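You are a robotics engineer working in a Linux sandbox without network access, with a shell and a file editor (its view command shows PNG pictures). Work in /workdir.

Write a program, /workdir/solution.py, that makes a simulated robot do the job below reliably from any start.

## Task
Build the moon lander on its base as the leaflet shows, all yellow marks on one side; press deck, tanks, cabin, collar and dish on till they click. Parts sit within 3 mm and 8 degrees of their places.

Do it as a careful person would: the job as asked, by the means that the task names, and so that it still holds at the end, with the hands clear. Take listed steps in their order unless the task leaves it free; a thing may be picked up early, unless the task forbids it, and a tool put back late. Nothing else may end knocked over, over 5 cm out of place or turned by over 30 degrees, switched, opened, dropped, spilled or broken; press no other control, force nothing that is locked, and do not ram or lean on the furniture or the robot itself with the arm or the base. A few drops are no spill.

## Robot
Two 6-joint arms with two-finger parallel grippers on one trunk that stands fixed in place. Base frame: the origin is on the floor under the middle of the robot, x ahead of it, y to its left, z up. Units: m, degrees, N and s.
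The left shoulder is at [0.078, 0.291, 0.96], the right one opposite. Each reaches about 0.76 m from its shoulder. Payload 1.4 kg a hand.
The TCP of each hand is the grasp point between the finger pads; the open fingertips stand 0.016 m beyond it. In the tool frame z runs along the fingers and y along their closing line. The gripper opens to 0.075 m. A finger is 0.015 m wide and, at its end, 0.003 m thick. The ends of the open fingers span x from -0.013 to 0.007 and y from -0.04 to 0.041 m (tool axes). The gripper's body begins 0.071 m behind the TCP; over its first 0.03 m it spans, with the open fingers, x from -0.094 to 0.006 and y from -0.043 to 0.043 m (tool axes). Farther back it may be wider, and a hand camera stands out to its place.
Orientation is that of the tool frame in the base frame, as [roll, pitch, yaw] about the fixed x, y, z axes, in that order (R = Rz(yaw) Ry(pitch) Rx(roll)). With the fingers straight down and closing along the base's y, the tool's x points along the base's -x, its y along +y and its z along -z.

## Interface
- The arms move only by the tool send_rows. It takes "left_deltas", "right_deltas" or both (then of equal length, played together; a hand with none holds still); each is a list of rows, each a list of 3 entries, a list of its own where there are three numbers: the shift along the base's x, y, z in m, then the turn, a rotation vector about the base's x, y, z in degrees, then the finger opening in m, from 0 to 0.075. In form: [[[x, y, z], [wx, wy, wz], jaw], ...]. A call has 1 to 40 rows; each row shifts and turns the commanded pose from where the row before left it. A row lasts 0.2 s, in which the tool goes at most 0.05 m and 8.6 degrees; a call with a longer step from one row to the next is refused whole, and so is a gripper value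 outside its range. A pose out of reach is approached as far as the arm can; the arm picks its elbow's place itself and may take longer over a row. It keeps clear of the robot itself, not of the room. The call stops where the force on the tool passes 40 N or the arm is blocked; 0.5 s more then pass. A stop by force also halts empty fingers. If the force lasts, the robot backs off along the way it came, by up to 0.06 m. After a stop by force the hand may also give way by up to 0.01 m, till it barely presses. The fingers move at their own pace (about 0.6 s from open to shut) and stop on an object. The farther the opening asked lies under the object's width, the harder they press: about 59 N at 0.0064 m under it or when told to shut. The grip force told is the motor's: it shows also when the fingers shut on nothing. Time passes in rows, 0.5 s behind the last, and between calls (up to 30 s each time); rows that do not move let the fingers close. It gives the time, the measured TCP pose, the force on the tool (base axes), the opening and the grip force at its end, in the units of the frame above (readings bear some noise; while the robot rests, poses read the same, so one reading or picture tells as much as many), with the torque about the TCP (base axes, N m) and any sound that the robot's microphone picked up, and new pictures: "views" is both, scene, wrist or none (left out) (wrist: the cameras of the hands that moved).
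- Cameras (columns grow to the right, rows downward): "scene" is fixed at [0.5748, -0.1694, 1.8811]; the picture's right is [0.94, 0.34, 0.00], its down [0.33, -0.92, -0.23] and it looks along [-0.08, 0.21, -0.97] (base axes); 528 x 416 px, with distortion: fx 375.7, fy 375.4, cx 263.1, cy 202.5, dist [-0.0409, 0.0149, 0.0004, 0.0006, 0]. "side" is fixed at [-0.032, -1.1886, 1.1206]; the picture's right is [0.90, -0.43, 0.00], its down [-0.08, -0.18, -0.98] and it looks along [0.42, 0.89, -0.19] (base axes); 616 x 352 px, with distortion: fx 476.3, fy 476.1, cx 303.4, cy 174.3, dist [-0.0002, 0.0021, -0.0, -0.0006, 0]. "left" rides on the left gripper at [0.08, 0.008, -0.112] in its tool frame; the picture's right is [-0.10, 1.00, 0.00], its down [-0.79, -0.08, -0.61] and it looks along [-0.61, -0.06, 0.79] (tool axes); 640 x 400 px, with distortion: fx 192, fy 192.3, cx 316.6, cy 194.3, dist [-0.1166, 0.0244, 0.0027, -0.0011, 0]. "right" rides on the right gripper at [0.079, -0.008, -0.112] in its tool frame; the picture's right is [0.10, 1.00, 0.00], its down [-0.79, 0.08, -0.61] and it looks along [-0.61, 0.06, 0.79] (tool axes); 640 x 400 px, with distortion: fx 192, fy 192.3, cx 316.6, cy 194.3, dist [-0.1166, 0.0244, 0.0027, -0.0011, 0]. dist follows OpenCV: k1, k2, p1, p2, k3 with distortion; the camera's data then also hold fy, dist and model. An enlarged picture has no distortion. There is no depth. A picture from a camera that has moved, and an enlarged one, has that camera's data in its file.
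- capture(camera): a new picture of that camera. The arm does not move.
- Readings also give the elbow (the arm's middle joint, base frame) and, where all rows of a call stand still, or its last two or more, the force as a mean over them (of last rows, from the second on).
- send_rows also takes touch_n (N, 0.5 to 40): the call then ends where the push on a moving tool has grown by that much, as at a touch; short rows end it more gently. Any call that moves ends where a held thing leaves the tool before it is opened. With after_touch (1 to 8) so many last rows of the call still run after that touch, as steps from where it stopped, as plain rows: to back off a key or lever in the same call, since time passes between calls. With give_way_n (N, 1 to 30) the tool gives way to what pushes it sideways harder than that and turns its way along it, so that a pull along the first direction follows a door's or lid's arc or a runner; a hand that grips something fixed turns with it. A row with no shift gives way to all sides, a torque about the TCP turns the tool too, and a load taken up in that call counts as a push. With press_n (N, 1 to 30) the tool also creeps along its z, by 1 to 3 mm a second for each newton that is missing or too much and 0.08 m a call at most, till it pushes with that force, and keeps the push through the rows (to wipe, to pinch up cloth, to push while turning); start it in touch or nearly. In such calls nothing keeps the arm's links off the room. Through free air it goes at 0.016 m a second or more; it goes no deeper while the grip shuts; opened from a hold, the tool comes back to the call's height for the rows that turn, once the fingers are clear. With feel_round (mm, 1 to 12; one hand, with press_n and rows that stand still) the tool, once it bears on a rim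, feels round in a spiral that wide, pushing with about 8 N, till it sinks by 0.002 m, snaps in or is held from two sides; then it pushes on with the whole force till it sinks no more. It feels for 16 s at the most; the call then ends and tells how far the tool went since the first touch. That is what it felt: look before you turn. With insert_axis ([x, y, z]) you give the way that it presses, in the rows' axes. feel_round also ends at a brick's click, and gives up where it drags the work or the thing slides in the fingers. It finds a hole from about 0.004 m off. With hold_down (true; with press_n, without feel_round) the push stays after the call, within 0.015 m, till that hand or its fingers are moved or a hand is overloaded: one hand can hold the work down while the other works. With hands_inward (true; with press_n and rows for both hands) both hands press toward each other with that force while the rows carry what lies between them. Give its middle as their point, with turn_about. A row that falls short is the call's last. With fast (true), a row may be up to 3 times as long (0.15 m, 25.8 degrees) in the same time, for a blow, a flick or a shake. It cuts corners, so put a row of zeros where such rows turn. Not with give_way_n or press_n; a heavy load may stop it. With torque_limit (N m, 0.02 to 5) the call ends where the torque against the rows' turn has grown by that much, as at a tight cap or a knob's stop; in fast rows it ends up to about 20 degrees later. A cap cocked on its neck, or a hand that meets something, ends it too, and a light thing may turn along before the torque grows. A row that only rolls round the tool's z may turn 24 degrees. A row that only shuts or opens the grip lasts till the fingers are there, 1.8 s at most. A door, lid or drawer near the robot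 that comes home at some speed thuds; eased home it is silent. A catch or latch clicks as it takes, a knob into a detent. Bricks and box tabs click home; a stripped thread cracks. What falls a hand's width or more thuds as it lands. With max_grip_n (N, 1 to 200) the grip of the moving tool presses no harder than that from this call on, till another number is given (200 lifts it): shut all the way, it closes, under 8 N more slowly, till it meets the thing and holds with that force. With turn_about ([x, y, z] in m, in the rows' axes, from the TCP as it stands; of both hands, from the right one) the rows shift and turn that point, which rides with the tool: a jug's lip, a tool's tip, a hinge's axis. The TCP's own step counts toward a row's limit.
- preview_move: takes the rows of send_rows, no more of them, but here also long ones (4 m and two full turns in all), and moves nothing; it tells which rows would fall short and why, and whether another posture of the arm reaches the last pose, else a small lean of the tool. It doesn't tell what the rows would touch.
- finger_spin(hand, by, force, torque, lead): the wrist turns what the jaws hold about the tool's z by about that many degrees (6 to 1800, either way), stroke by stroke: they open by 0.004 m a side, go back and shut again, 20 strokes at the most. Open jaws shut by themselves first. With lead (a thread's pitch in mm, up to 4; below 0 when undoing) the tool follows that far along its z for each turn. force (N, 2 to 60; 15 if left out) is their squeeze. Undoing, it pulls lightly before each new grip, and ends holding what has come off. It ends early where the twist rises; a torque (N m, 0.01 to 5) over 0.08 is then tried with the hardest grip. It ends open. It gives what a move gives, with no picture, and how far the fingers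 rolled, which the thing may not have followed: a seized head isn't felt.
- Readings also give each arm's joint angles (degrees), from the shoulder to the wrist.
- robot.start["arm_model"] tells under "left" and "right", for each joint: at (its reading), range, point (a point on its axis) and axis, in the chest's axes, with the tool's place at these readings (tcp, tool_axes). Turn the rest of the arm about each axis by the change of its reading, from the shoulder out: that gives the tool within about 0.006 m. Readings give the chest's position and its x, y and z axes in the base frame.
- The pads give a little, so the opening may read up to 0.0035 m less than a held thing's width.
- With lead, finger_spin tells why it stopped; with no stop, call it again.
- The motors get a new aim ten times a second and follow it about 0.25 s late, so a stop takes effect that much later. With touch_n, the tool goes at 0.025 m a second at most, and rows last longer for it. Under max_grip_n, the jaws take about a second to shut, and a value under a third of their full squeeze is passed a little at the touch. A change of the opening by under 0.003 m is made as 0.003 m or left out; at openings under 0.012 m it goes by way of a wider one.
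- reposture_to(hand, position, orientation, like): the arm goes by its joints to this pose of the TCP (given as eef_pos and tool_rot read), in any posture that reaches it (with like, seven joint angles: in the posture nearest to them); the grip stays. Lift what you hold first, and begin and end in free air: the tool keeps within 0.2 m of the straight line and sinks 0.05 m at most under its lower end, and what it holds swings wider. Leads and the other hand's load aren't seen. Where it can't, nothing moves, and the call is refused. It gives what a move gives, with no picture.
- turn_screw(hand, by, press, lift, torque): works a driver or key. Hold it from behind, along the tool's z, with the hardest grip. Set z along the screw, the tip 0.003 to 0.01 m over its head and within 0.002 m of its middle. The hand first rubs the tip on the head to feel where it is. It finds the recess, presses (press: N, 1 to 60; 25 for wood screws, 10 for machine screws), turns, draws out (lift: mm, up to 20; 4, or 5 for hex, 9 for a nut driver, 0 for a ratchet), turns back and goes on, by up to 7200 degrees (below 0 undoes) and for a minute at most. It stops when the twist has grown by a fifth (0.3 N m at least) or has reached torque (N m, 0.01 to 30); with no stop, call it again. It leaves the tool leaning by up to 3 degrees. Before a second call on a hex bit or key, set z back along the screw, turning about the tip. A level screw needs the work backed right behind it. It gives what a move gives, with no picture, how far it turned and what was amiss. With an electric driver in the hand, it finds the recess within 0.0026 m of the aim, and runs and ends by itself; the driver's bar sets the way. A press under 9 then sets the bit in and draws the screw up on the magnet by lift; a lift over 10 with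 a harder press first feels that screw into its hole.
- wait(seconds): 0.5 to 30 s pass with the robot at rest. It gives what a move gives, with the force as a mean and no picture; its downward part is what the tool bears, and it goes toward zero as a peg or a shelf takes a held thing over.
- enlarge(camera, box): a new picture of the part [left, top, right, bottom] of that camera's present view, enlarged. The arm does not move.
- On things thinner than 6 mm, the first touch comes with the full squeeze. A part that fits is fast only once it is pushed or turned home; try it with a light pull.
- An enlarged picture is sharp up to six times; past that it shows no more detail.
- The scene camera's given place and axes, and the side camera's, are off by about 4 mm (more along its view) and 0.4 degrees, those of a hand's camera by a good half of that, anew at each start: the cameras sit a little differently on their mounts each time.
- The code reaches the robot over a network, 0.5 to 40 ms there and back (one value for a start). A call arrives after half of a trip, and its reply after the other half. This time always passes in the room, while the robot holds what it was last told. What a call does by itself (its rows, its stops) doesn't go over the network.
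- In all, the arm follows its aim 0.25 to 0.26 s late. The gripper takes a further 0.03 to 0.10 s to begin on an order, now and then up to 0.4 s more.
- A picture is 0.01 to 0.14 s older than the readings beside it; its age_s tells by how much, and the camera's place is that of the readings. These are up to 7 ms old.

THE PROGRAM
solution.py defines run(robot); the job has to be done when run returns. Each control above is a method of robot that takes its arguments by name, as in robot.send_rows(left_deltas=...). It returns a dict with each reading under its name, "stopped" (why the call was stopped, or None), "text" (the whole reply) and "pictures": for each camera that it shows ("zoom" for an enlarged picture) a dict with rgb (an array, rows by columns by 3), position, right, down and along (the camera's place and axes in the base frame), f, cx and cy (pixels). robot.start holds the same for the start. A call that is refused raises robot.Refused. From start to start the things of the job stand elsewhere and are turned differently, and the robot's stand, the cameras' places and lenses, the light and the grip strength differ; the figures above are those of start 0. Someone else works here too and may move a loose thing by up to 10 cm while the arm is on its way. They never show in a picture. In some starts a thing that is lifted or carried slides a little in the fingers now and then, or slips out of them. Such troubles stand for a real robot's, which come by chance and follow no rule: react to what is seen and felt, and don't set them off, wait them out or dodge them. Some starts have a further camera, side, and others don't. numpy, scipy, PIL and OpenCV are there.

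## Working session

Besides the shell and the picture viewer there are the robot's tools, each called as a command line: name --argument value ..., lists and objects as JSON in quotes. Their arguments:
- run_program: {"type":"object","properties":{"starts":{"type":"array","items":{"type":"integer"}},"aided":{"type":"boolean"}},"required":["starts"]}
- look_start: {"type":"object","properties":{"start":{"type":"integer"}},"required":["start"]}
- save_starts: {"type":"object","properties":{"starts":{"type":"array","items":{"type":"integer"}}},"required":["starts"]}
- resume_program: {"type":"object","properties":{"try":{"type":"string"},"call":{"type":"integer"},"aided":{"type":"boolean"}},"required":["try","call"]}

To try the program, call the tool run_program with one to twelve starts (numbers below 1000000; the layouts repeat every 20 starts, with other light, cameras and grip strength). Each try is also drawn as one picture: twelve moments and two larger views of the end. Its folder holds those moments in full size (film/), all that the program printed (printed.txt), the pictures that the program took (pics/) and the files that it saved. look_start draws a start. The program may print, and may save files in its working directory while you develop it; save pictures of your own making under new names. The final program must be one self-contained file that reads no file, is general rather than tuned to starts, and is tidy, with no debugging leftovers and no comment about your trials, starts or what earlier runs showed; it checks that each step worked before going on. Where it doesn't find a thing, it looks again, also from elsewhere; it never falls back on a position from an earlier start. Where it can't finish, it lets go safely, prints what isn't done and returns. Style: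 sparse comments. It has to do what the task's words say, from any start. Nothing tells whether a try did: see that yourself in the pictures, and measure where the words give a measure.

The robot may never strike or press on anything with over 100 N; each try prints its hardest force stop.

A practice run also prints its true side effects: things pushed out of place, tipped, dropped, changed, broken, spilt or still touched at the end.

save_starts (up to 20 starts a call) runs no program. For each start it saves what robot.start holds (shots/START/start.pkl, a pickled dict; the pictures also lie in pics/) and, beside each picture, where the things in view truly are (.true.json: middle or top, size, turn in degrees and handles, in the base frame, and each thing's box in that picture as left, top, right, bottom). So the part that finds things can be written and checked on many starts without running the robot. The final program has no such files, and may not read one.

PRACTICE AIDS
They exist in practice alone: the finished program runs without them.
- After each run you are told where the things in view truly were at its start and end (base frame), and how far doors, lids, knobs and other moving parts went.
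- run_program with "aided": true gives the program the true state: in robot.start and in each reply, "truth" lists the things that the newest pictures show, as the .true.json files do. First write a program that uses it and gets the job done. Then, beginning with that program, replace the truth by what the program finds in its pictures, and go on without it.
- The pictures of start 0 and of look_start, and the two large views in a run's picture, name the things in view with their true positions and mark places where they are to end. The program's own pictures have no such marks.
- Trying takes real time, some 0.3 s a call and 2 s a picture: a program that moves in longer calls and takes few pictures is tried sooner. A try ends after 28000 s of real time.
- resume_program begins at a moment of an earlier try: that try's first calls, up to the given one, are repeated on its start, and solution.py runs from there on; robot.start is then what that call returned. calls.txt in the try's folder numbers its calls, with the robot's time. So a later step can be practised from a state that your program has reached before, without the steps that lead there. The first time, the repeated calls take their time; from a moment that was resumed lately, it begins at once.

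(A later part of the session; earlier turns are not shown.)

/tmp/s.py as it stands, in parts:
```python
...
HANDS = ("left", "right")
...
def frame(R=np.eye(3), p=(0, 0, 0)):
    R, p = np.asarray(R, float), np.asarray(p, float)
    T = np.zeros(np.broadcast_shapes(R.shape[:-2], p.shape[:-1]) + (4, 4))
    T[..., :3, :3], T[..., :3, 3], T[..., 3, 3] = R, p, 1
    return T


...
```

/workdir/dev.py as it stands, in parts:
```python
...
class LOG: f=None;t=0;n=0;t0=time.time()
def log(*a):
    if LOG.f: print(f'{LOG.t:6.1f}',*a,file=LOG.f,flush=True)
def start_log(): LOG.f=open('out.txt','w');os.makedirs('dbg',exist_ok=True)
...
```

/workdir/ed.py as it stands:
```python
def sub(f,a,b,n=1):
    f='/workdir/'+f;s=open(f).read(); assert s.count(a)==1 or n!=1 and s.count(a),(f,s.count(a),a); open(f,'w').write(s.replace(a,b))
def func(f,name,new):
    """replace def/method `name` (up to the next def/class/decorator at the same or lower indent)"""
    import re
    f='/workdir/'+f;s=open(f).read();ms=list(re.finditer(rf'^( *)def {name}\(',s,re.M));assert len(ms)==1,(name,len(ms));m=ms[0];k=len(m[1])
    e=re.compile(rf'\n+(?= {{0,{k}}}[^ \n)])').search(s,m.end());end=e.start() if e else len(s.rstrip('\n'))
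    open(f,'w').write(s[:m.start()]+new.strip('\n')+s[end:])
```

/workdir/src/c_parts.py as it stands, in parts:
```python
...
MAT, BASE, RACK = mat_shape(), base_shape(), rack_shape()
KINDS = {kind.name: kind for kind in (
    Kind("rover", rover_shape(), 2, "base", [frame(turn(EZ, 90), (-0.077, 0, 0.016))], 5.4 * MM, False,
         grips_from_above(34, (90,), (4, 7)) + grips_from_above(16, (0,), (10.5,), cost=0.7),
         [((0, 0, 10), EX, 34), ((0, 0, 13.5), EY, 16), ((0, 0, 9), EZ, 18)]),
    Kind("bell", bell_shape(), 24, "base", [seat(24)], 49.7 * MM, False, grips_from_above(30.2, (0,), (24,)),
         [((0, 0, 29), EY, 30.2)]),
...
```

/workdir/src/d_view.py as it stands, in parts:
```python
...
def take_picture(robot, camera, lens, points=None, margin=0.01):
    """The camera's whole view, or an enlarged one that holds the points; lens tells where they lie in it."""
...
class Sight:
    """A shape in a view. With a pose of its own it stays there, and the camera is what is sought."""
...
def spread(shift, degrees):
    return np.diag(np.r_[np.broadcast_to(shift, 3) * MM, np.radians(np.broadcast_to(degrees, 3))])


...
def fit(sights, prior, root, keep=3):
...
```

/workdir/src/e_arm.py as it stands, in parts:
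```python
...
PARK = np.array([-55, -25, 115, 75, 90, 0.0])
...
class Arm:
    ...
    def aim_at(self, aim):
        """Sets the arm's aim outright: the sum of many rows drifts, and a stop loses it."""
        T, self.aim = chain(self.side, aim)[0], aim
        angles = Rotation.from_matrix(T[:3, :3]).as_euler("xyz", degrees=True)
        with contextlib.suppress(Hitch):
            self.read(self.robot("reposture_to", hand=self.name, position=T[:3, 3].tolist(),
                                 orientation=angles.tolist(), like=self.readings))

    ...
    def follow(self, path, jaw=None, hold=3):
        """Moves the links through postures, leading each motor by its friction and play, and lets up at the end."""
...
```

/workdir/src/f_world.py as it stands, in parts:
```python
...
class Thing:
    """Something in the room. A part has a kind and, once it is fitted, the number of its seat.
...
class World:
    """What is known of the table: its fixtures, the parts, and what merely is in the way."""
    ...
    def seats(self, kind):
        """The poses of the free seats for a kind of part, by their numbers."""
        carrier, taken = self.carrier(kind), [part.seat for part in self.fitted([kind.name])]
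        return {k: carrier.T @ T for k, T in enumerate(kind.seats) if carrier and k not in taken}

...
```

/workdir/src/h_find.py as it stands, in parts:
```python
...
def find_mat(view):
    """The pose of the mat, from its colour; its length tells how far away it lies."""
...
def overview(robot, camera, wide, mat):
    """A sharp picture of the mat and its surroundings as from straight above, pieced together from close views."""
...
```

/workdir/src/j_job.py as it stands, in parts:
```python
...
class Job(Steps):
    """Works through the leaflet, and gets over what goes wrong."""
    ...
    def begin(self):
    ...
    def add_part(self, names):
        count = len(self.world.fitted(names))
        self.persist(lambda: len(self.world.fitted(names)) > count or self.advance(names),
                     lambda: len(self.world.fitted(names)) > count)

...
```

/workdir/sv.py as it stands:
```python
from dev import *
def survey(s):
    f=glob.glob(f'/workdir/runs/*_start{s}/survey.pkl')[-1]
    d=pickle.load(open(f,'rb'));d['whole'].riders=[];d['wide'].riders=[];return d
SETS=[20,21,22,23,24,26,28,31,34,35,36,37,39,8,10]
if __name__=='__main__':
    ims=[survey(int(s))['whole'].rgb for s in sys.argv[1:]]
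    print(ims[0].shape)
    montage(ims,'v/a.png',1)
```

run_program --starts '[100,101,102,103,104,105,106]'

```text
start 100: the program ran to its end; ended at 1294 s after 1022 calls; force stops 0; side effects: none; picture: runs/022_start100/film.png
truly, at the start (base frame, m): engine bell middle [0.404, 0.196, 0.766], turned -93.0 degrees; landing leg middle [0.406, -0.183, 0.758], turned 109.0 degrees; landing leg middle [0.596, -0.08, 0.758], turned 4.0 degrees; landing leg middle [0.573, -0.314, 0.754], turned 19.0 degrees; landing leg middle [0.573, -0.2, 0.758], turned -42.0 degrees; solar wing middle [0.502, -0.077, 0.756], turned -11.0 degrees; solar wing middle [0.391, 0.036, 0.756], turned -84.0 degrees; moon rover middle [0.508, -0.267, 0.758], turned -28.0 degrees; descent deck middle [0.62, 0.285, 0.774], turned -4.0 degrees; orange lander tank middle [0.702, 0.469, 0.753], turned -83.0 degrees; orange lander tank middle [0.393, 0.283, 0.763], turned 44.0 degrees; white lander tank middle [0.408, 0.472, 0.763], turned 117.0 degrees; white lander tank middle [0.409, 0.375, 0.763], turned 52.0 degrees; crew cabin middle [0.541, 0.458, 0.772], turned -169.0 degrees; docking collar middle [0.444, -0.288, 0.759], turned 121.0 degrees; dish antenna middle [0.503, -0.203, 0.761], turned 28.0 degrees
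truly, at the end (base frame, m): engine bell middle [0.55, 0.101, 0.79], turned -95.0 degrees; landing leg middle [0.499, 0.05, 0.799], turned -137.0 degrees; landing leg middle [0.601, 0.151, 0.799], turned 46.0 degrees; landing leg middle [0.601, 0.049, 0.799], turned -45.0 degrees; landing leg middle [0.5, 0.151, 0.799], turned 135.0 degrees; solar wing middle [0.55, 0.177, 0.86], turned 90.0 degrees; solar wing middle [0.55, 0.023, 0.86], turned -90.0 degrees; moon rover middle [0.474, 0.101, 0.774], turned -90.0 degrees; descent deck middle [0.55, 0.1, 0.833], turned -90.0 degrees; orange lander tank middle [0.55, 0.06, 0.833], turned 95.0 degrees; orange lander tank middle [0.551, 0.14, 0.833], turned -74.0 degrees; white lander tank middle [0.51, 0.1, 0.833], turned 157.0 degrees; white lander tank middle [0.59, 0.1, 0.833], turned 63.0 degrees; crew cabin middle [0.55, 0.1, 0.873], turned -90.0 degrees; docking collar middle [0.55, 0.1, 0.9], turned 139.0 degrees; dish antenna middle [0.55, 0.1, 0.916], turned 84.0 degrees
Trying again: the orange tank is not where it was
Trying again: the fingers missed the orange tank
The lander is built.

start 101: the program ran to its end; ended at 1246 s after 957 calls; force stops 0; side effects: none; picture: runs/022_start101/film.png
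truly, at the start (base frame, m): engine bell middle [0.347, 0.05, 0.766], turned 9.0 degrees; landing leg middle [0.555, -0.252, 0.758], turned -144.0 degrees; landing leg middle [0.582, -0.46, 0.754], turned 174.0 degrees; landing leg middle [0.415, -0.346, 0.758], turned 31.0 degrees; landing leg middle [0.353, -0.305, 0.758], turned -69.0 degrees; solar wing middle [0.441, -0.212, 0.756], turned -138.0 degrees; solar wing middle [0.337, -0.225, 0.756], turned -112.0 degrees; moon rover middle [0.348, -0.405, 0.758], turned -57.0 degrees; descent deck middle [0.535, 0.145, 0.774], turned -90.0 degrees; orange lander tank middle [0.491, 0.388, 0.754], turned 39.0 degrees; orange lander tank middle [0.32, 0.207, 0.763], turned -66.0 degrees; white lander tank middle [0.556, 0.266, 0.763], turned -86.0 degrees; white lander tank middle [0.41, 0.213, 0.763], turned -176.0 degrees; crew cabin middle [0.58, 0.376, 0.77], turned -105.0 degrees; docking collar middle [0.48, -0.458, 0.756], turned 68.0 degrees; dish antenna middle [0.52, -0.301, 0.761], turned 4.0 degrees
truly, at the end (base frame, m): engine bell middle [0.5, -0.05, 0.79], turned 39.0 degrees; landing leg middle [0.449, -0.101, 0.799], turned -135.0 degrees; landing leg middle [0.551, -0.101, 0.799], turned -45.0 degrees; landing leg middle [0.45, 0.0, 0.799], turned 136.0 degrees; landing leg middle [0.551, 0.001, 0.799], turned 46.0 degrees; solar wing middle [0.5, 0.027, 0.86], turned 90.0 degrees; solar wing middle [0.5, -0.127, 0.86], turned -90.0 degrees; moon rover middle [0.423, -0.051, 0.774], turned -90.0 degrees; descent deck middle [0.5, -0.05, 0.833], turned -90.0 degrees; orange lander tank middle [0.501, -0.01, 0.833], turned -110.0 degrees; orange lander tank middle [0.5, -0.09, 0.833],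 turned -55.0 degrees; white lander tank middle [0.54, -0.05, 0.833], turned -125.0 degrees; white lander tank middle [0.46, -0.05, 0.833], turned -133.0 degrees; crew cabin middle [0.5, -0.05, 0.873], turned -90.0 degrees; docking collar middle [0.5, -0.05, 0.9], turned -135.0 degrees; dish antenna middle [0.5, -0.05, 0.916], turned -14.0 degrees
Trying again: the white tank is not where it was
The lander is built.

start 102: the program ran to its end; ended at 1318 s after 1022 calls; force stops 0; side effects: none; picture: runs/022_start102/film.png
truly, at the start (base frame, m): engine bell middle [0.422, 0.117, 0.766], turned 92.0 degrees; landing leg middle [0.665, -0.148, 0.783], turned -180.0 degrees; landing leg middle [0.654, -0.207, 0.758], turned -151.0 degrees; landing leg middle [0.602, -0.311, 0.758], turned -84.0 degrees; landing leg middle [0.456, -0.241, 0.758], turned 72.0 degrees; solar wing middle [0.534, -0.095, 0.756], turned -17.0 degrees; solar wing middle [0.429, -0.038, 0.756], turned 87.0 degrees; moon rover middle [0.467, -0.309, 0.758], turned 16.0 degrees; descent deck middle [0.635, 0.245, 0.774], turned -90.0 degrees; orange lander tank middle [0.608, 0.422, 0.763], turned 8.0 degrees; orange lander tank middle [0.515, 0.263, 0.763], turned 1.0 degrees; white lander tank middle [0.414, 0.44, 0.763], turned 107.0 degrees; white lander tank middle [0.411, 0.269, 0.763], turned 100.0 degrees; crew cabin middle [0.469, 0.357, 0.772], turned -155.0 degrees; docking collar middle [0.54, -0.216, 0.759], turned -129.0 degrees; dish antenna middle [0.548, -0.343, 0.761], turned 120.0 degrees
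truly, at the end (base frame, m): engine bell middle [0.6, 0.05, 0.79], turned 49.0 degrees; landing leg middle [0.55, -0.002, 0.799], turned -135.0 degrees; landing leg middle [0.651, -0.001, 0.799], turned -44.0 degrees; landing leg middle [0.651, 0.1, 0.799], turned 46.0 degrees; landing leg middle [0.549, 0.1, 0.799], turned 136.0 degrees; solar wing middle [0.601, -0.028, 0.86], turned -89.0 degrees; solar wing middle [0.599, 0.126, 0.86], turned 90.0 degrees; moon rover middle [0.523, 0.049, 0.774], turned 89.0 degrees; descent deck middle [0.6, 0.049, 0.833], turned -90.0 degrees; orange lander tank middle [0.6, 0.089, 0.833], turned -31.0 degrees; orange lander tank middle [0.601, 0.009, 0.833], turned 62.0 degrees; white lander tank middle [0.56, 0.049, 0.833], turned -1.0 degrees; white lander tank middle [0.64, 0.05, 0.833], turned 153.0 degrees; crew cabin middle [0.6, 0.049, 0.873], turned -89.0 degrees; docking collar middle [0.6, 0.049, 0.9], turned -147.0 degrees; dish antenna middle [0.6, 0.049, 0.916], turned 125.0 degrees
Trying again: the deck is not where it was
Trying again: the left arm was stopped
Trying again: the right arm was stopped
The lander is built.

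start 103: the program ran to its end; ended at 1333 s after 1044 calls; force stops 0; side effects: none; picture: runs/022_start103/film.png
truly, at the start (base frame, m): engine bell middle [0.426, 0.064, 0.766], turned -177.0 degrees; landing leg middle [0.457, -0.243, 0.758], turned 101.0 degrees; landing leg middle [0.642, -0.258, 0.758], turned 177.0 degrees; landing leg middle [0.573, -0.39, 0.754], turned -173.0 degrees; landing leg middle [0.609, -0.346, 0.758], turned 87.0 degrees; solar wing middle [0.531, -0.174, 0.756], turned -99.0 degrees; solar wing middle [0.435, -0.113, 0.756], turned 179.0 degrees; moon rover middle [0.637, -0.311, 0.758], turned -12.0 degrees; descent deck middle [0.65, 0.184, 0.774], turned -2.0 degrees; orange lander tank middle [0.559, 0.293, 0.763], turned 29.0 degrees; orange lander tank middle [0.519, 0.193, 0.763], turned -178.0 degrees; white lander tank middle [0.525, 0.343, 0.763], turned 32.0 degrees; white lander tank middle [0.427, 0.207, 0.763], turned -179.0 degrees; crew cabin middle [0.621, 0.422, 0.768], turned -162.0 degrees; docking collar middle [0.514, -0.3, 0.759], turned -1.0 degrees; dish antenna middle [0.458, -0.374, 0.761], turned 14.0 degrees
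truly, at the end (base frame, m): engine bell middle [0.6, -0.001, 0.79], turned -146.0 degrees; landing leg middle [0.651, 0.051, 0.799], turned 46.0 degrees; landing leg middle [0.55, 0.051, 0.799], turned 133.0 degrees; landing leg middle [0.651, -0.051, 0.799], turned -45.0 degrees; landing leg middle [0.55, -0.051, 0.799], turned -135.0 degrees; solar wing middle [0.6, 0.077, 0.86], turned 90.0 degrees; solar wing middle [0.6, -0.077, 0.86], turned -90.0 degrees; moon rover middle [0.523, 0.0, 0.774], turned 90.0 degrees; descent deck middle [0.6, 0.0, 0.833], turned -90.0 degrees; orange lander tank middle [0.6, -0.04, 0.833], turned 123.0 degrees; orange lander tank middle [0.6, 0.04, 0.833], turned -180.0 degrees; white lander tank middle [0.64, 0.0, 0.833], turned 52.0 degrees; white lander tank middle [0.56, 0.0, 0.833], turned -101.0 degrees; crew cabin middle [0.6, 0.0, 0.873], turned -90.0 degrees; docking collar middle [0.6, 0.0, 0.9], turned -6.0 degrees; dish antenna middle [0.6, 0.0, 0.916], turned 33.0 degrees
Trying again: the white tank is not where it was
The lander is built.

start 104: the program ran to its end; ended at 1365 s after 1045 calls; force stops 1, the hardest at 41 N; side effects: none; picture: runs/022_start104/film.png
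truly, at the start (base frame, m): engine bell middle [0.505, 0.28, 0.766], turned 10.0 degrees; landing leg middle [0.513, -0.113, 0.758], turned -107.0 degrees; landing leg middle [0.665, -0.146, 0.783], turned -180.0 degrees; landing leg middle [0.457, -0.082, 0.758], turned -127.0 degrees; landing leg middle [0.577, -0.308, 0.754], turned 19.0 degrees; solar wing middle [0.422, -0.004, 0.756], turned -105.0 degrees; solar wing middle [0.427, 0.126, 0.756], turned 145.0 degrees; moon rover middle [0.471, -0.24, 0.758], turned 53.0 degrees; descent deck middle [0.653, 0.312, 0.774], turned 12.0 degrees; orange lander tank middle [0.383, 0.473, 0.753], turned 88.0 degrees; orange lander tank middle [0.387, 0.296, 0.753], turned 90.0 degrees; white lander tank middle [0.477, 0.596, 0.754], turned 80.0 degrees; white lander tank middle [0.512, 0.347, 0.763], turned 175.0 degrees; crew cabin middle [0.67, 0.506, 0.772], turned 53.0 degrees; docking collar middle [0.565, -0.217, 0.759], turned 7.0 degrees; dish antenna middle [0.494, -0.324, 0.755], turned -157.0 degrees
truly, at the end (base frame, m): engine bell middle [0.6, 0.101, 0.79], turned -44.0 degrees; landing leg middle [0.551, 0.152, 0.799], turned 133.0 degrees; landing leg middle [0.55, 0.05, 0.799], turned -136.0 degrees; landing leg middle [0.652, 0.151, 0.799], turned 44.0 degrees; landing leg middle [0.651, 0.049, 0.799], turned -46.0 degrees; solar wing middle [0.6, 0.177, 0.86], turned 90.0 degrees; solar wing middle [0.601, 0.023, 0.86], turned -90.0 degrees; moon rover middle [0.524, 0.1, 0.774], turned 90.0 degrees; descent deck middle [0.601, 0.1, 0.833], turned -90.0 degrees; orange lander tank middle [0.601, 0.06, 0.833], turned -169.0 degrees; orange lander tank middle [0.601, 0.14, 0.833], turned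 -110.0 degrees; white lander tank middle [0.641, 0.1, 0.833], turned 65.0 degrees; white lander tank middle [0.561, 0.1, 0.833], turned 80.0 degrees; crew cabin middle [0.601, 0.1, 0.873], turned -90.0 degrees; docking collar middle [0.601, 0.1, 0.9], turned -42.0 degrees; dish antenna middle [0.601, 0.1, 0.916], turned -10.0 degrees
The lander is built.

start 105: the program ran to its end; ended at 1395 s after 1057 calls; force stops 0; side effects: none; picture: runs/022_start105/film.png
truly, at the start (base frame, m): engine bell middle [0.465, 0.095, 0.766], turned -90.0 degrees; landing leg middle [0.482, -0.396, 0.758], turned -22.0 degrees; landing leg middle [0.611, -0.269, 0.758], turned 40.0 degrees; landing leg middle [0.543, -0.229, 0.758], turned -124.0 degrees; landing leg middle [0.625, -0.44, 0.754], turned 0.0 degrees; solar wing middle [0.434, -0.055, 0.756], turned 110.0 degrees; solar wing middle [0.456, -0.206, 0.756], turned -94.0 degrees; moon rover middle [0.457, -0.35, 0.758], turned -55.0 degrees; descent deck middle [0.635, 0.145, 0.774], turned -90.0 degrees; orange lander tank middle [0.672, 0.286, 0.763], turned 121.0 degrees; orange lander tank middle [0.542, 0.199, 0.763], turned 47.0 degrees; white lander tank middle [0.47, 0.447, 0.754], turned -161.0 degrees; white lander tank middle [0.436, 0.151, 0.763], turned 151.0 degrees; crew cabin middle [0.605, 0.389, 0.763], turned -153.0 degrees; docking collar middle [0.597, -0.336, 0.759], turned 125.0 degrees; dish antenna middle [0.58, -0.395, 0.761], turned -90.0 degrees
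truly, at the end (base frame, m): engine bell middle [0.601, -0.05, 0.79], turned -64.0 degrees; landing leg middle [0.652, 0.0, 0.799], turned 43.0 degrees; landing leg middle [0.55, 0.001, 0.799], turned 135.0 degrees; landing leg middle [0.548, -0.099, 0.799], turned -140.0 degrees; landing leg middle [0.652, -0.1, 0.799], turned -41.0 degrees; solar wing middle [0.601, 0.028, 0.86], turned 90.0 degrees; solar wing middle [0.6, -0.127, 0.86], turned -90.0 degrees; moon rover middle [0.524, -0.05, 0.774], turned -90.0 degrees; descent deck middle [0.601, -0.049, 0.833], turned -90.0 degrees; orange lander tank middle [0.601, -0.009, 0.833], turned 68.0 degrees; orange lander tank middle [0.6, -0.089, 0.833], turned 75.0 degrees; white lander tank middle [0.641, -0.05, 0.833], turned 113.0 degrees; white lander tank middle [0.561, -0.049, 0.833], turned 78.0 degrees; crew cabin middle [0.601, -0.049, 0.873], turned -90.0 degrees; docking collar middle [0.601, -0.049, 0.9], turned -176.0 degrees; dish antenna middle [0.601, -0.049, 0.916], turned -88.0 degrees
The lander is built.

start 106: the program ran to its end; ended at 1581 s after 1307 calls; force stops 0; side effects: none; picture: runs/022_start106/film.png
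truly, at the start (base frame, m): engine bell middle [0.45, 0.062, 0.766], turned 53.0 degrees; landing leg middle [0.527, -0.484, 0.758], turned -87.0 degrees; landing leg middle [0.615, -0.346, 0.783], turned -180.0 degrees; landing leg middle [0.406, -0.361, 0.758], turned 102.0 degrees; landing leg middle [0.601, -0.458, 0.758], turned 16.0 degrees; solar wing middle [0.503, -0.283, 0.756], turned 63.0 degrees; solar wing middle [0.391, -0.249, 0.756], turned 176.0 degrees; moon rover middle [0.466, -0.492, 0.758], turned -134.0 degrees; descent deck middle [0.585, 0.095, 0.774], turned -90.0 degrees; orange lander tank middle [0.417, 0.335, 0.754], turned 11.0 degrees; orange lander tank middle [0.344, 0.066, 0.752], turned -98.0 degrees; white lander tank middle [0.363, 0.247, 0.763], turned -28.0 degrees; white lander tank middle [0.332, 0.002, 0.752], turned 93.0 degrees; crew cabin middle [0.591, 0.234, 0.772], turned -33.0 degrees; docking collar middle [0.489, -0.412, 0.759], turned 174.0 degrees; dish antenna middle [0.408, -0.472, 0.761], turned 166.0 degrees
truly, at the end (base frame, m): engine bell middle [0.55, -0.1, 0.79], turned 57.0 degrees; landing leg middle [0.603, -0.05, 0.799], turned 41.0 degrees; landing leg middle [0.5, -0.15, 0.799], turned -136.0 degrees; landing leg middle [0.601, -0.151, 0.799], turned -46.0 degrees; landing leg middle [0.5, -0.049, 0.799], turned 135.0 degrees; solar wing middle [0.403, 0.228, 0.756], turned 29.0 degrees; solar wing middle [0.55, -0.177, 0.86], turned -90.0 degrees; moon rover middle [0.474, -0.1, 0.774], turned -90.0 degrees; descent deck middle [0.551, -0.1, 0.833], turned -90.0 degrees; orange lander tank middle [0.551, -0.06, 0.833], turned -107.0 degrees; orange lander tank middle [0.551, -0.14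, 0.833], turned -158.0 degrees; white lander tank middle [0.511, -0.1, 0.833], turned -86.0 degrees; white lander tank middle [0.591, -0.1, 0.833], turned 162.0 degrees; crew cabin middle [0.551, -0.1, 0.873], turned -90.0 degrees; docking collar middle [0.489, -0.412, 0.759], turned 174.0 degrees; dish antenna middle [0.408, -0.472, 0.761], turned 166.0 degrees
Trying again: the wing does not go home
Trying again: the wing does not go home
Trying again: the wing does not go home
Giving up: the moves lead nowhere
Not fitted: wing, collar, dish
```

```bash
cd /workdir && cp solution.py solution_022.py && cp -r src src_022
ls runs/022_start106 runs/022_start106/film; ls runs/022_start106/pics | wc -l; tail -5 runs/022_start106/calls.txt | cut -c1-300; df -h /workdir | tail -1; du -sh runs
```

```text
runs/022_start106:
calls.txt
film
film.png
pics
printed.txt
solution.py

runs/022_start106/film:
00_0s.png
01_61s.png
02_115s.png
03_168s.png
04_238s.png
05_372s.png
06_533s.png
07_826s.png
08_971s.png
09_1139s.png
10_1402s.png
11_1581s.png
1174
1303 1569.1 s send_rows
1304 1570.1 s send_rows
1305 1571.2 s send_rows
1306 1573.0 s send_rows
1307 1581.1 s send_rows
/dev/vda        252G   12G   70G  14% /
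9.7G	runs
```

View /workdir/runs/022_start106/film.png

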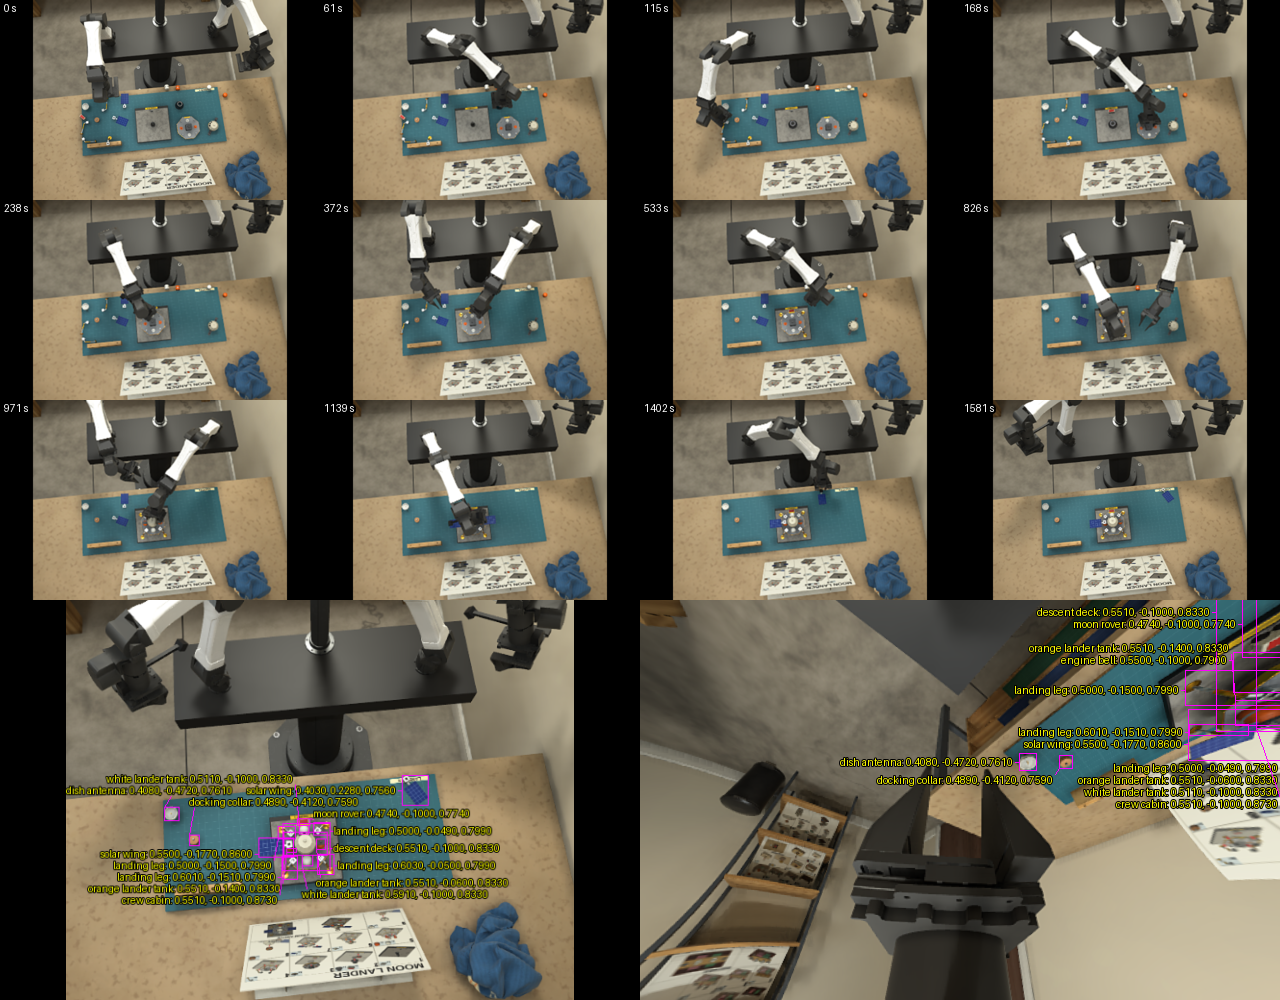

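```bash
cd /workdir && awk '$2>1085 && $2<1300' runs/022_start106/calls.txt | awk '{printf "%s:%s:%s ", $1,int($2),substr($4,1,3)}'; echo; ls runs/022_start106/pics | grep png | tail -200 | head -120 | tr '\n' ' '
```

```text
840:1086:sen 841:1086:enl 842:1086:enl 843:1088:sen 844:1088:enl 845:1088:enl 846:1090:sen 847:1090:enl 848:1090:enl 849:1092:sen 850:1092:enl 851:1092:enl 852:1094:sen 853:1094:enl 854:1094:enl 855:1095:sen 856:1096:enl 857:1096:enl 858:1097:sen 859:1097:enl 860:1097:enl 861:1099:sen 862:1100:enl 863:1100:enl 864:1102:sen 865:1102:enl 866:1102:enl 867:1104:sen 868:1104:enl 869:1104:enl 870:1106:sen 871:1106:enl 872:1106:enl 873:1109:sen 874:1109:enl 875:1109:enl 876:1110:sen 877:1110:enl 878:1111:enl 879:1112:sen 880:1112:enl 881:1112:enl 882:1114:sen 883:1114:enl 884:1114:enl 885:1116:sen 886:1116:enl 887:1116:enl 888:1118:sen 889:1118:enl 890:1118:enl 891:1119:sen 892:1120:enl 893:1120:enl 894:1122:sen 895:1122:enl 896:1122:enl 897:1124:sen 898:1125:sen 899:1125:enl 900:1125:enl 901:1128:sen 902:1129:sen 903:1129:enl 904:1129:enl 905:1132:sen 906:1133:sen 907:1133:enl 908:1133:enl 909:1138:sen 910:1139:sen 911:1141:sen 912:1141:enl 913:1143:sen 914:1143:rep 915:1143:cap 916:1149:sen 917:1150:rep 918:1150:cap 919:1150:enl 920:1150:enl 921:1152:sen 922:1152:enl 923:1153:enl 924:1154:sen 925:1154:enl 926:1154:enl 927:1156:sen 928:1156:enl 929:1156:enl 930:1158:sen 931:1158:enl 932:1158:enl 933:1160:sen 934:1160:enl 935:1160:enl 936:1162:sen 937:1163:sen 938:1163:enl 939:1163:enl 940:1166:sen 941:1167:sen 942:1167:enl 943:1167:enl 944:1170:sen 945:1171:sen 946:1171:enl 947:1171:enl 948:1176:sen 949:1177:sen 950:1179:sen 951:1179:enl 952:1181:sen 953:1182:rep 954:1182:cap 955:1188:sen 956:1189:rep 957:1189:cap 958:1189:enl 959:1189:enl 960:1191:sen 961:1191:enl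 962:1192:enl 963:1194:sen 964:1194:enl 965:1194:enl 966:1196:sen 967:1197:sen 968:1197:enl 969:1197:enl 970:1200:sen 971:1201:sen 972:1201:enl 973:1201:enl 974:1203:sen 975:1205:sen 976:1205:enl 977:1205:enl 978:1210:sen 979:1211:sen 980:1213:sen 981:1213:enl 982:1218:sen 983:1219:rep 984:1219:cap 985:1219:enl 986:1221:sen 987:1223:sen 988:1224:sen 989:1225:sen 990:1227:sen 991:1229:sen 992:1229:rep 993:1229:cap 994:1229:enl 995:1232:sen 996:1233:sen 997:1233:enl 998:1235:sen 999:1236:sen 1000:1236:enl 1001:1239:sen 1002:1239:rep 1003:1239:cap 1004:1240:enl 1005:1242:sen 1006:1244:sen 1007:1245:sen 1008:1246:sen 1009:1247:sen 1010:1249:sen 1011:1250:rep 1012:1250:cap 1013:1250:enl 1014:1252:sen 1015:1254:sen 1016:1254:enl 1017:1255:sen 1018:1257:sen 1019:1257:enl 1020:1259:sen 1021:1260:rep 1022:1260:cap 1023:1260:enl 1024:1262:sen 1025:1264:sen 1026:1265:sen 1027:1266:sen 1028:1268:sen 1029:1269:sen 1030:1270:rep 1031:1270:cap 1032:1270:enl 1033:1273:sen 1034:1274:sen 1035:1274:enl 1036:1276:sen 1037:1277:sen 1038:1279:sen 1039:1279:enl 1040:1281:sen 1041:1281:rep 1042:1281:cap 1043:1282:enl 1044:1284:sen 1045:1286:sen 1046:1287:sen 1047:1288:sen 1048:1290:sen 1049:1291:sen 1050:1292:rep 1051:1292:cap 1052:1292:enl 1053:1294:sen 1054:1296:sen 1055:1296:enl 1056:1298:sen 1057:1299:sen 
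603_right.png 604_zoom.png 605_zoom.png 607_zoom.png 608_zoom.png 610_zoom.png 611_zoom.png 613_zoom.png 614_zoom.png 616_zoom.png 617_zoom.png 619_zoom.png 620_zoom.png 622_zoom.png 623_zoom.png 628_zoom.png 629_zoom.png 636_left.png 637_zoom.png 640_zoom.png 644_zoom.png 647_zoom.png 651_zoom.png 653_zoom.png 655_zoom.png 663_zoom.png 666_right.png 669_left.png 670_zoom.png 671_zoom.png 673_zoom.png 674_zoom.png 676_zoom.png 677_zoom.png 679_zoom.png 680_zoom.png 682_zoom.png 684_zoom.png 686_zoom.png 687_zoom.png 690_zoom.png 691_zoom.png 698_right.png 699_zoom.png 702_zoom.png 707_zoom.png 710_right.png 714_left.png 715_zoom.png 716_zoom.png 718_zoom.png 719_zoom.png 721_zoom.png 722_zoom.png 724_zoom.png 725_zoom.png 727_zoom.png 728_zoom.png 730_zoom.png 731_zoom.png 733_zoom.png 734_zoom.png 738_zoom.png 739_zoom.png 747_left.png 748_zoom.png 752_zoom.png 756_zoom.png 759_left.png 762_right.png 763_zoom.png 764_zoom.png 766_zoom.png 767_zoom.png 769_zoom.png 770_zoom.png 772_zoom.png 773_zoom.png 775_zoom.png 776_zoom.png 778_zoom.png 779_zoom.png 781_zoom.png 782_zoom.png 784_zoom.png 785_zoom.png 787_zoom.png 788_zoom.png 790_zoom.png 791_zoom.png 793_zoom.png 794_zoom.png 797_zoom.png 798_zoom.png 803_zoom.png 804_zoom.png 812_right.png 813_zoom.png 816_zoom.png 820_zoom.png 823_right.png 826_left.png 827_zoom.png 828_zoom.png 830_zoom.png 831_zoom.png 834_zoom.png 835_zoom.png 838_zoom.png 839_zoom.png 842_zoom.png 843_zoom.png 847_zoom.png 848_zoom.png 852_right.png 853_zoom.png 856_zoom.png 861_zoom.png 864_right.png 867_left.png 
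```

```bash
cd /workdir && python - <<'EOF'
import glob,re
# map picture index to call
calls=[l.split() for l in open('runs/022_start106/calls.txt')]
pc=[c for c in calls if c[3] in('capture','enlarge')]
P=sorted(glob.glob('runs/022_start106/pics/*.png'),key=lambda s:int(re.findall(r'(\d+)_\w+.png',s)[0]))
print(len(pc),len(P),P[:8],pc[:5])
P=[p for p in P if not '000_' in p]
M={int(c[0]):p for c,p in zip(pc,P)}
from PIL import Image
sel=[892,893,895,896,899,900,907,908,972,973,976,977]
W=Image.new('RGB',(4*480,3*300))
for i,k in enumerate(sel):
    im=Image.open(M[k]).convert('RGB').resize((480,300)).point(lambda v:min(255,v*1.3));W.paste(im,(i%4*480,i//4*300));print(k,M[k])
W.save('v/a.png')
EOF
```

```text
583 587 ['runs/022_start106/pics/000_scene.png', 'runs/022_start106/pics/000_left.png', 'runs/022_start106/pics/000_right.png', 'runs/022_start106/pics/000_side.png', 'runs/022_start106/pics/006_scene.png', 'runs/022_start106/pics/007_zoom.png', 'runs/022_start106/pics/008_zoom.png', 'runs/022_start106/pics/009_zoom.png'] [['5', '6.0', 's', 'capture'], ['6', '6.2', 's', 'enlarge'], ['7', '6.2', 's', 'enlarge'], ['8', '6.3', 's', 'enlarge'], ['9', '6.4', 's', 'enlarge']]
892 runs/022_start106/pics/944_zoom.png
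893 runs/022_start106/pics/945_zoom.png
895 runs/022_start106/pics/947_zoom.png
896 runs/022_start106/pics/948_zoom.png
899 runs/022_start106/pics/951_zoom.png
900 runs/022_start106/pics/952_zoom.png
907 runs/022_start106/pics/959_zoom.png
908 runs/022_start106/pics/960_zoom.png
972 runs/022_start106/pics/1027_zoom.png
973 runs/022_start106/pics/1030_zoom.png
976 runs/022_start106/pics/1031_zoom.png
977 runs/022_start106/pics/1035_zoom.png
```

View /workdir/v/a.png

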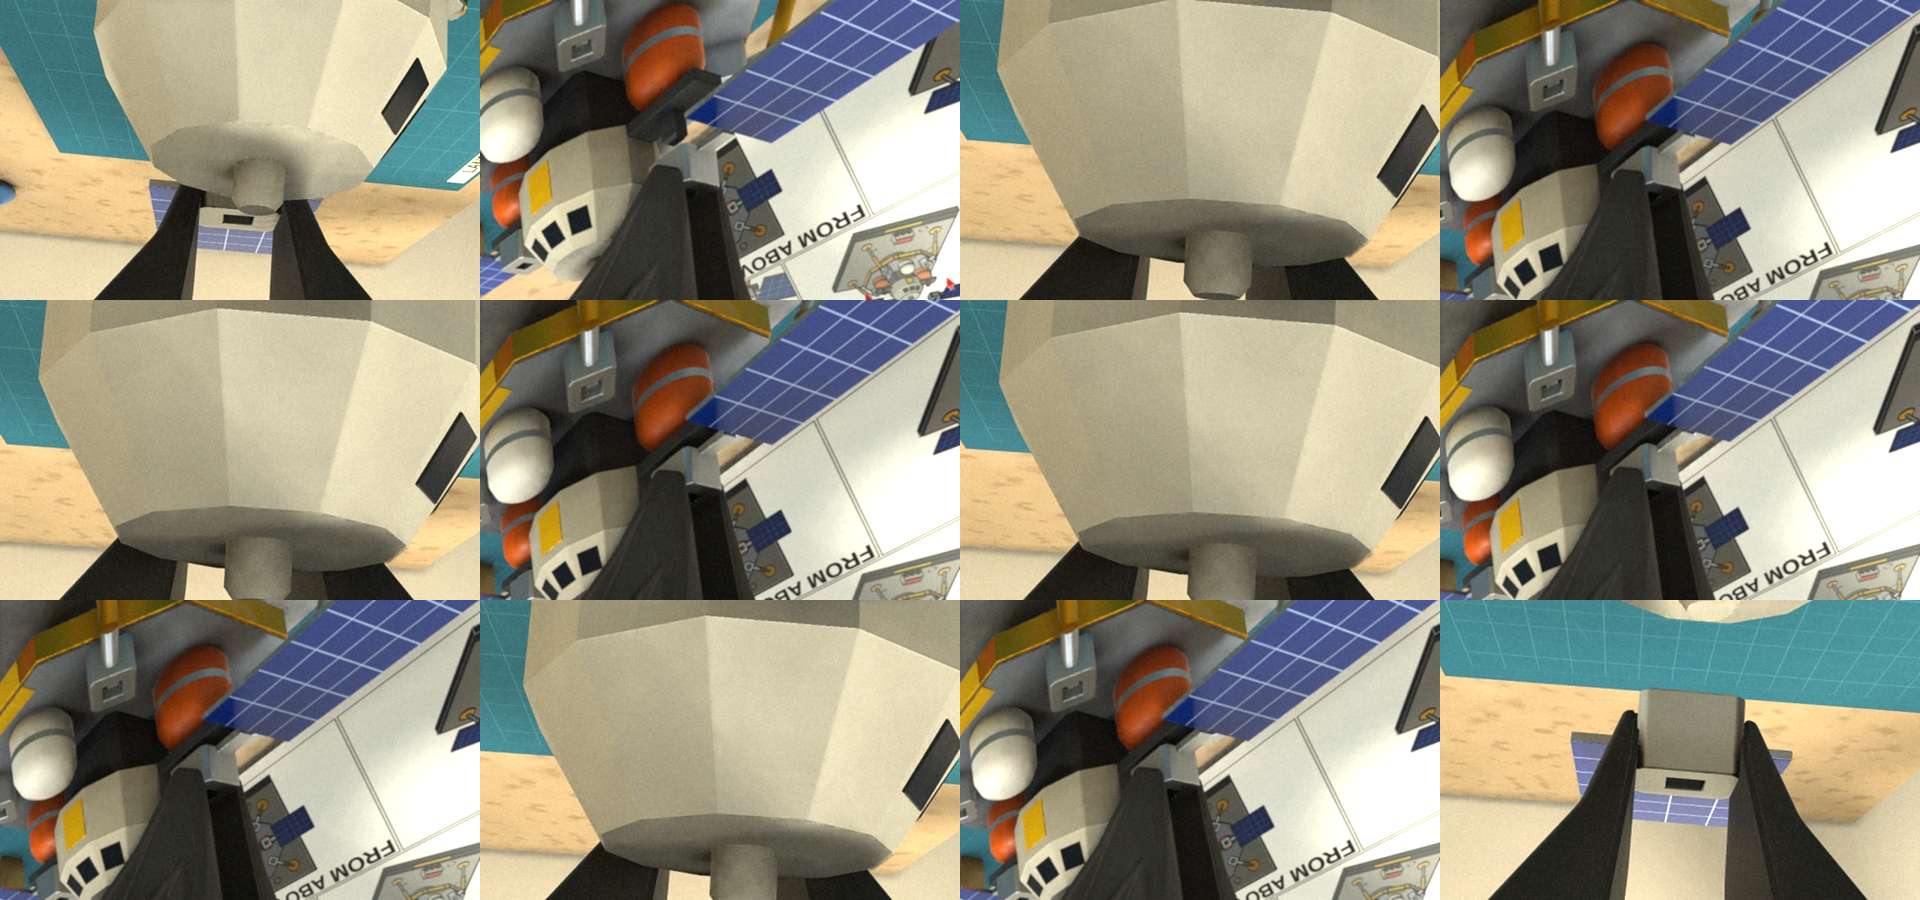

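```bash
cd /workdir && awk '$2>955 && $2<1090' runs/022_start106/calls.txt | awk '{printf "%s:%s:%s ", $1,int($2),substr($4,1,3)}'; echo; cat p3.py
```

```text
736:955:enl 737:956:sen 738:956:enl 739:957:enl 740:958:sen 741:958:enl 742:958:enl 743:961:sen 744:961:enl 745:961:enl 746:963:sen 747:964:sen 748:964:enl 749:965:enl 750:967:sen 751:969:sen 752:971:sen 753:971:enl 754:971:enl 755:972:sen 756:973:sen 757:975:sen 758:981:sen 759:988:sen 760:992:sen 761:993:rep 762:993:cap 763:993:enl 764:996:sen 765:997:sen 766:997:enl 767:999:sen 768:1000:sen 769:1002:sen 770:1002:enl 771:1009:sen 772:1009:rep 773:1010:cap 774:1016:sen 775:1017:rep 776:1017:cap 777:1017:enl 778:1017:enl 779:1019:sen 780:1019:enl 781:1019:enl 782:1022:sen 783:1022:enl 784:1022:enl 785:1024:sen 786:1025:sen 787:1025:enl 788:1025:enl 789:1027:sen 790:1028:sen 791:1028:enl 792:1028:enl 793:1029:sen 794:1030:sen 795:1032:sen 796:1032:enl 797:1032:enl 798:1038:sen 799:1043:sen 800:1044:rep 801:1044:cap 802:1044:enl 803:1047:sen 804:1048:sen 805:1048:enl 806:1050:sen 807:1052:sen 808:1053:sen 809:1054:sen 810:1054:enl 811:1061:sen 812:1062:rep 813:1062:cap 814:1068:sen 815:1068:rep 816:1068:cap 817:1069:enl 818:1069:enl 819:1071:sen 820:1071:enl 821:1071:enl 822:1073:sen 823:1073:enl 824:1073:enl 825:1074:sen 826:1074:enl 827:1074:enl 828:1077:sen 829:1077:enl 830:1077:enl 831:1079:sen 832:1079:enl 833:1079:enl 834:1081:sen 835:1081:enl 836:1081:enl 837:1084:sen 838:1084:enl 839:1084:enl 840:1086:sen 841:1086:enl 842:1086:enl 843:1088:sen 844:1088:enl 845:1088:enl 
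from sv import *
class R_: pass
def found_world(s):
    fs=glob.glob(f'/workdir/runs/*_start{s}/dbg/state*.pkl')
    if fs:
        run=sorted(fs)[0].rsplit('/',1)[0]
        w=restore(None,min(glob.glob(run+'/state*.pkl'),key=lambda f:int(f.split('state')[-1][:-4]))).world
        if not w.missing(KINDS) and not w.fitted() and all(getattr(p,'score',2)>.85 for p in w.parts):
            w2=World(w.mat,w.base,w.rack);w2.parts=w.parts;w2.clutter=[c for c in w.clutter if c.shape.high[2]>.2 and c.shape.high[0]<.05];return w2
    M=survey(s)['mat'];w2=World(Thing(MAT,M),Thing(BASE,M@frame(p=[.03,0,0])),Thing(RACK,M@frame(p=[.115,-.27,0])))
    w2.clutter=[box_thing((0,-.3,0),(.01,.25,.25),M@frame(turn(EY,35),[.2,0,-.009]))]
    w2.parts=[Thing(KINDS[n].shape,T,KINDS[n]) for n,T in pickle.load(open(f'v/parts{s}.pkl','rb'))];return w2
def make_job(s):
    r=R_();r.start=pickle.load(open(f'shots/{s%20}/start.pkl','rb'));job=Job(r);job.world=found_world(s);return job
def sim(s,only=None):
    job=make_job(s);w=job.world;out=[]
    for step in STEPS:
        while w.loose(step):
            t0=time.process_time();txt=[];seat=None;m=None;part=max(w.loose(step),key=lambda p:p.centre[2]);tl=None
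            if not only or part.kind.name in only:
              for n in range(12):
                try: m=job.next_move(step)
                except Hitch:
                    m=None;part=job.holder.part if job.holder else part;txt.append(f'NONE@{part.centre.round(2)}');break
                part=job.plan.part;T=m.T@m.grip.T;lean=angle(T[:3,2],-EZ);tl=angle(part.T[:3,2],EZ) if tl is None else tl
                txt.append(f"{m.verb[0]}{m.arm.name[0].upper()}"+('*' if m.grip.cost>=2 and not m.grip.firm and m.verb=='pick' else '')+(f"<{part.kind.name}>" if job.plan.aside and m.verb=='pick' else '')+(f"{m.cost:.0f}" if n==0 or m.verb=='fit' else '')+(f"/{lean:.0f}" if m.verb=='fit' else ''))
                for a in job.arms: a.part=a.grip=None
                if m.verb=='fit': seat=m.seat;break
                part.T=m.T
                if m.verb!='set down': m.arm.part,m.arm.grip=part,m.grip
              for a in job.arms: a.part=a.grip=None
              if len(txt)>3 or m is None or m.cost>3 or only or '*' in txt[0]: out.append(f"{part.kind.name[:2]}{tl or 0:.0f}:{'-'.join(txt)}"+(f"({time.process_time()-t0:.0f}s)" if time.process_time()-t0>6 else ''))
            S=w.seats(part.kind);seat=list(S)[0] if seat is None else seat;part.T=S[seat];part.seat=seat
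    print(s,w.base.T[:2,3].round(2),' '.join(out),flush=True)
if __name__=='__main__':
  for s in eval(sys.argv[1]): sim(s,sys.argv[2:])
```

```bash
cd /workdir && cat >> dev.py <<'EOF'
def adopt(robot,built):
    """a job for a half-built lander; built = [(name, seat number)]"""
    job=Job(robot)
    for arm in job.arms: arm.aim_at(arm.q);arm.follow([PARK],0.05,hold=0)
    wide=take_picture(job.robot,'scene',None);w=job.world=World(Thing(MAT,find_mat(wide)))
    whole=overview(job.robot,'scene',wide,w.mat.T)
    w.base=Thing(BASE,fit([Sight(whole,BASE)],w.mat.T@frame(p=[.03,0,0]),spread(3,1)[:,[0,1,5]]).T)
    for n,k in built: w.parts.append(Thing(KINDS[n].shape,w.seats(KINDS[n])[k],KINDS[n],k))
    job.begin();return job
BUILT=[('rover',0),('bell',0),('deck',0)]+[('leg',k) for k in range(4)]+[(c+' tank',k) for c in('white','orange') for k in(0,1)]+[('cabin',0)]
EOF
cat > solution.py <<'EOF'
import sys;sys.path.insert(0,'/workdir')
import dev,os
from dev import *
def run(robot):
    start_log();LOG.maxh=2
    try:
        job=adopt(robot,BUILT+[('wing',1)]);job.add_part(('wing',))
    except Exception: log(traceback.format_exc())
EOF
```

```text
(no output)
```

resume_program --try "022_start106" --call 798

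```text
start 106: the program ran to its end; ended at 1038 s after 0 calls; force stops 0; side effects: none; picture: runs/023_start106/film.png
truly, at the start (base frame, m): engine bell middle [0.45, 0.062, 0.766], turned 53.0 degrees; landing leg middle [0.527, -0.484, 0.758], turned -87.0 degrees; landing leg middle [0.615, -0.346, 0.783], turned -180.0 degrees; landing leg middle [0.406, -0.361, 0.758], turned 102.0 degrees; landing leg middle [0.601, -0.458, 0.758], turned 16.0 degrees; solar wing middle [0.503, -0.283, 0.756], turned 63.0 degrees; solar wing middle [0.391, -0.249, 0.756], turned 176.0 degrees; moon rover middle [0.466, -0.492, 0.758], turned -134.0 degrees; descent deck middle [0.585, 0.095, 0.774], turned -90.0 degrees; orange lander tank middle [0.417, 0.335, 0.754], turned 11.0 degrees; orange lander tank middle [0.344, 0.066, 0.752], turned -98.0 degrees; white lander tank middle [0.363, 0.247, 0.763], turned -28.0 degrees; white lander tank middle [0.332, 0.002, 0.752], turned 93.0 degrees; crew cabin middle [0.591, 0.234, 0.772], turned -33.0 degrees; docking collar middle [0.489, -0.412, 0.759], turned 174.0 degrees; dish antenna middle [0.408, -0.472, 0.761], turned 166.0 degrees
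truly, at the end (base frame, m): engine bell middle [0.55, -0.1, 0.79], turned 57.0 degrees; landing leg middle [0.603, -0.051, 0.799], turned 41.0 degrees; landing leg middle [0.499, -0.15, 0.799], turned -136.0 degrees; landing leg middle [0.601, -0.151, 0.799], turned -46.0 degrees; landing leg middle [0.5, -0.049, 0.799], turned 135.0 degrees; solar wing middle [0.503, -0.283, 0.756], turned 63.0 degrees; solar wing middle [0.55, -0.177, 0.86], turned -90.0 degrees; moon rover middle [0.473, -0.1, 0.774], turned -90.0 degrees; descent deck middle [0.551, -0.1, 0.833], turned -90.0 degrees; orange lander tank middle [0.551, -0.06, 0.833], turned -108.0 degrees; orange lander tank middle [0.55, -0.14, 0.833], turned -159.0 degrees; white lander tank middle [0.511, -0.1, 0.833], turned -86.0 degrees; white lander tank middle [0.591, -0.1, 0.833], turned 162.0 degrees; crew cabin middle [0.551, -0.1, 0.873], turned -90.0 degrees; docking collar middle [0.489, -0.412, 0.759], turned 174.0 degrees; dish antenna middle [0.408, -0.472, 0.761], turned 166.0 degrees
```

```bash
cd /workdir && cat runs/023_start106/out.txt | tail -12
```

```text
    job=Job(robot)
  File "/workdir/src/j_job.py", line 13, in __init__
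    super().__init__(robot)
    ~~~~~~~~~~~~~~~~^^^^^^^
  File "/workdir/src/i_work.py", line 10, in __init__
    self.arms = [Arm(self.robot, name) for name in HANDS]
                 ~~~^^^^^^^^^^^^^^^^^^
  File "/workdir/src/e_arm.py", line 113, in __init__
    self.lens = View(robot.start["pictures"][name])
                     ~~~~~~~~~~~~~~~~~~~~~~~^^^^^^
KeyError: 'left'
```

```bash
cd /workdir && python - <<'EOF'
import sys;sys.path.insert(0,'/workdir')
from ed import *
sub('dev.py','''    job=Job(robot)
    for arm in job.arms: arm.aim_at''','''    robot.start['pictures']={n:robot.capture(camera=n)['pictures'][n] for n in HANDS}
    job=Job(robot)
    for arm in job.arms: arm.aim_at''')
EOF
```

```text
(no output)
```

resume_program --try "022_start106" --call 798

```text
start 106: the program ran to its end; ended at 1177 s after 149 calls; force stops 0; side effects: lander cabin is still touched; lander wing0 is still touched; picture: runs/024_start106/film.png
truly, at the start (base frame, m): engine bell middle [0.45, 0.062, 0.766], turned 53.0 degrees; landing leg middle [0.527, -0.484, 0.758], turned -87.0 degrees; landing leg middle [0.615, -0.346, 0.783], turned -180.0 degrees; landing leg middle [0.406, -0.361, 0.758], turned 102.0 degrees; landing leg middle [0.601, -0.458, 0.758], turned 16.0 degrees; solar wing middle [0.503, -0.283, 0.756], turned 63.0 degrees; solar wing middle [0.391, -0.249, 0.756], turned 176.0 degrees; moon rover middle [0.466, -0.492, 0.758], turned -134.0 degrees; descent deck middle [0.585, 0.095, 0.774], turned -90.0 degrees; orange lander tank middle [0.417, 0.335, 0.754], turned 11.0 degrees; orange lander tank middle [0.344, 0.066, 0.752], turned -98.0 degrees; white lander tank middle [0.363, 0.247, 0.763], turned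 -28.0 degrees; white lander tank middle [0.332, 0.002, 0.752], turned 93.0 degrees; crew cabin middle [0.591, 0.234, 0.772], turned -33.0 degrees; docking collar middle [0.489, -0.412, 0.759], turned 174.0 degrees; dish antenna middle [0.408, -0.472, 0.761], turned 166.0 degrees
truly, at the end (base frame, m): engine bell middle [0.55, -0.1, 0.79], turned 57.0 degrees; landing leg middle [0.603, -0.051, 0.799], turned 41.0 degrees; landing leg middle [0.499, -0.15, 0.799], turned -136.0 degrees; landing leg middle [0.601, -0.151, 0.799], turned -46.0 degrees; landing leg middle [0.5, -0.049, 0.799], turned 135.0 degrees; solar wing middle [0.551, -0.023, 0.865], turned 90.0 degrees; solar wing middle [0.55, -0.177, 0.86], turned -90.0 degrees; moon rover middle [0.473, -0.1, 0.774], turned -90.0 degrees; descent deck middle [0.551, -0.1, 0.833], turned -90.0 degrees; orange lander tank middle [0.551, -0.06, 0.833], turned -108.0 degrees; orange lander tank middle [0.55, -0.14, 0.833], turned -158.0 degrees; white lander tank middle [0.511, -0.1, 0.833], turned -86.0 degrees; white lander tank middle [0.591, -0.1, 0.833], turned 162.0 degrees; crew cabin middle [0.551, -0.1, 0.873], turned -90.0 degrees; docking collar middle [0.489, -0.412, 0.759], turned 174.0 degrees; dish antenna middle [0.408, -0.472, 0.761], turned 166.0 degrees
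Trying again: the wing does not go home
```

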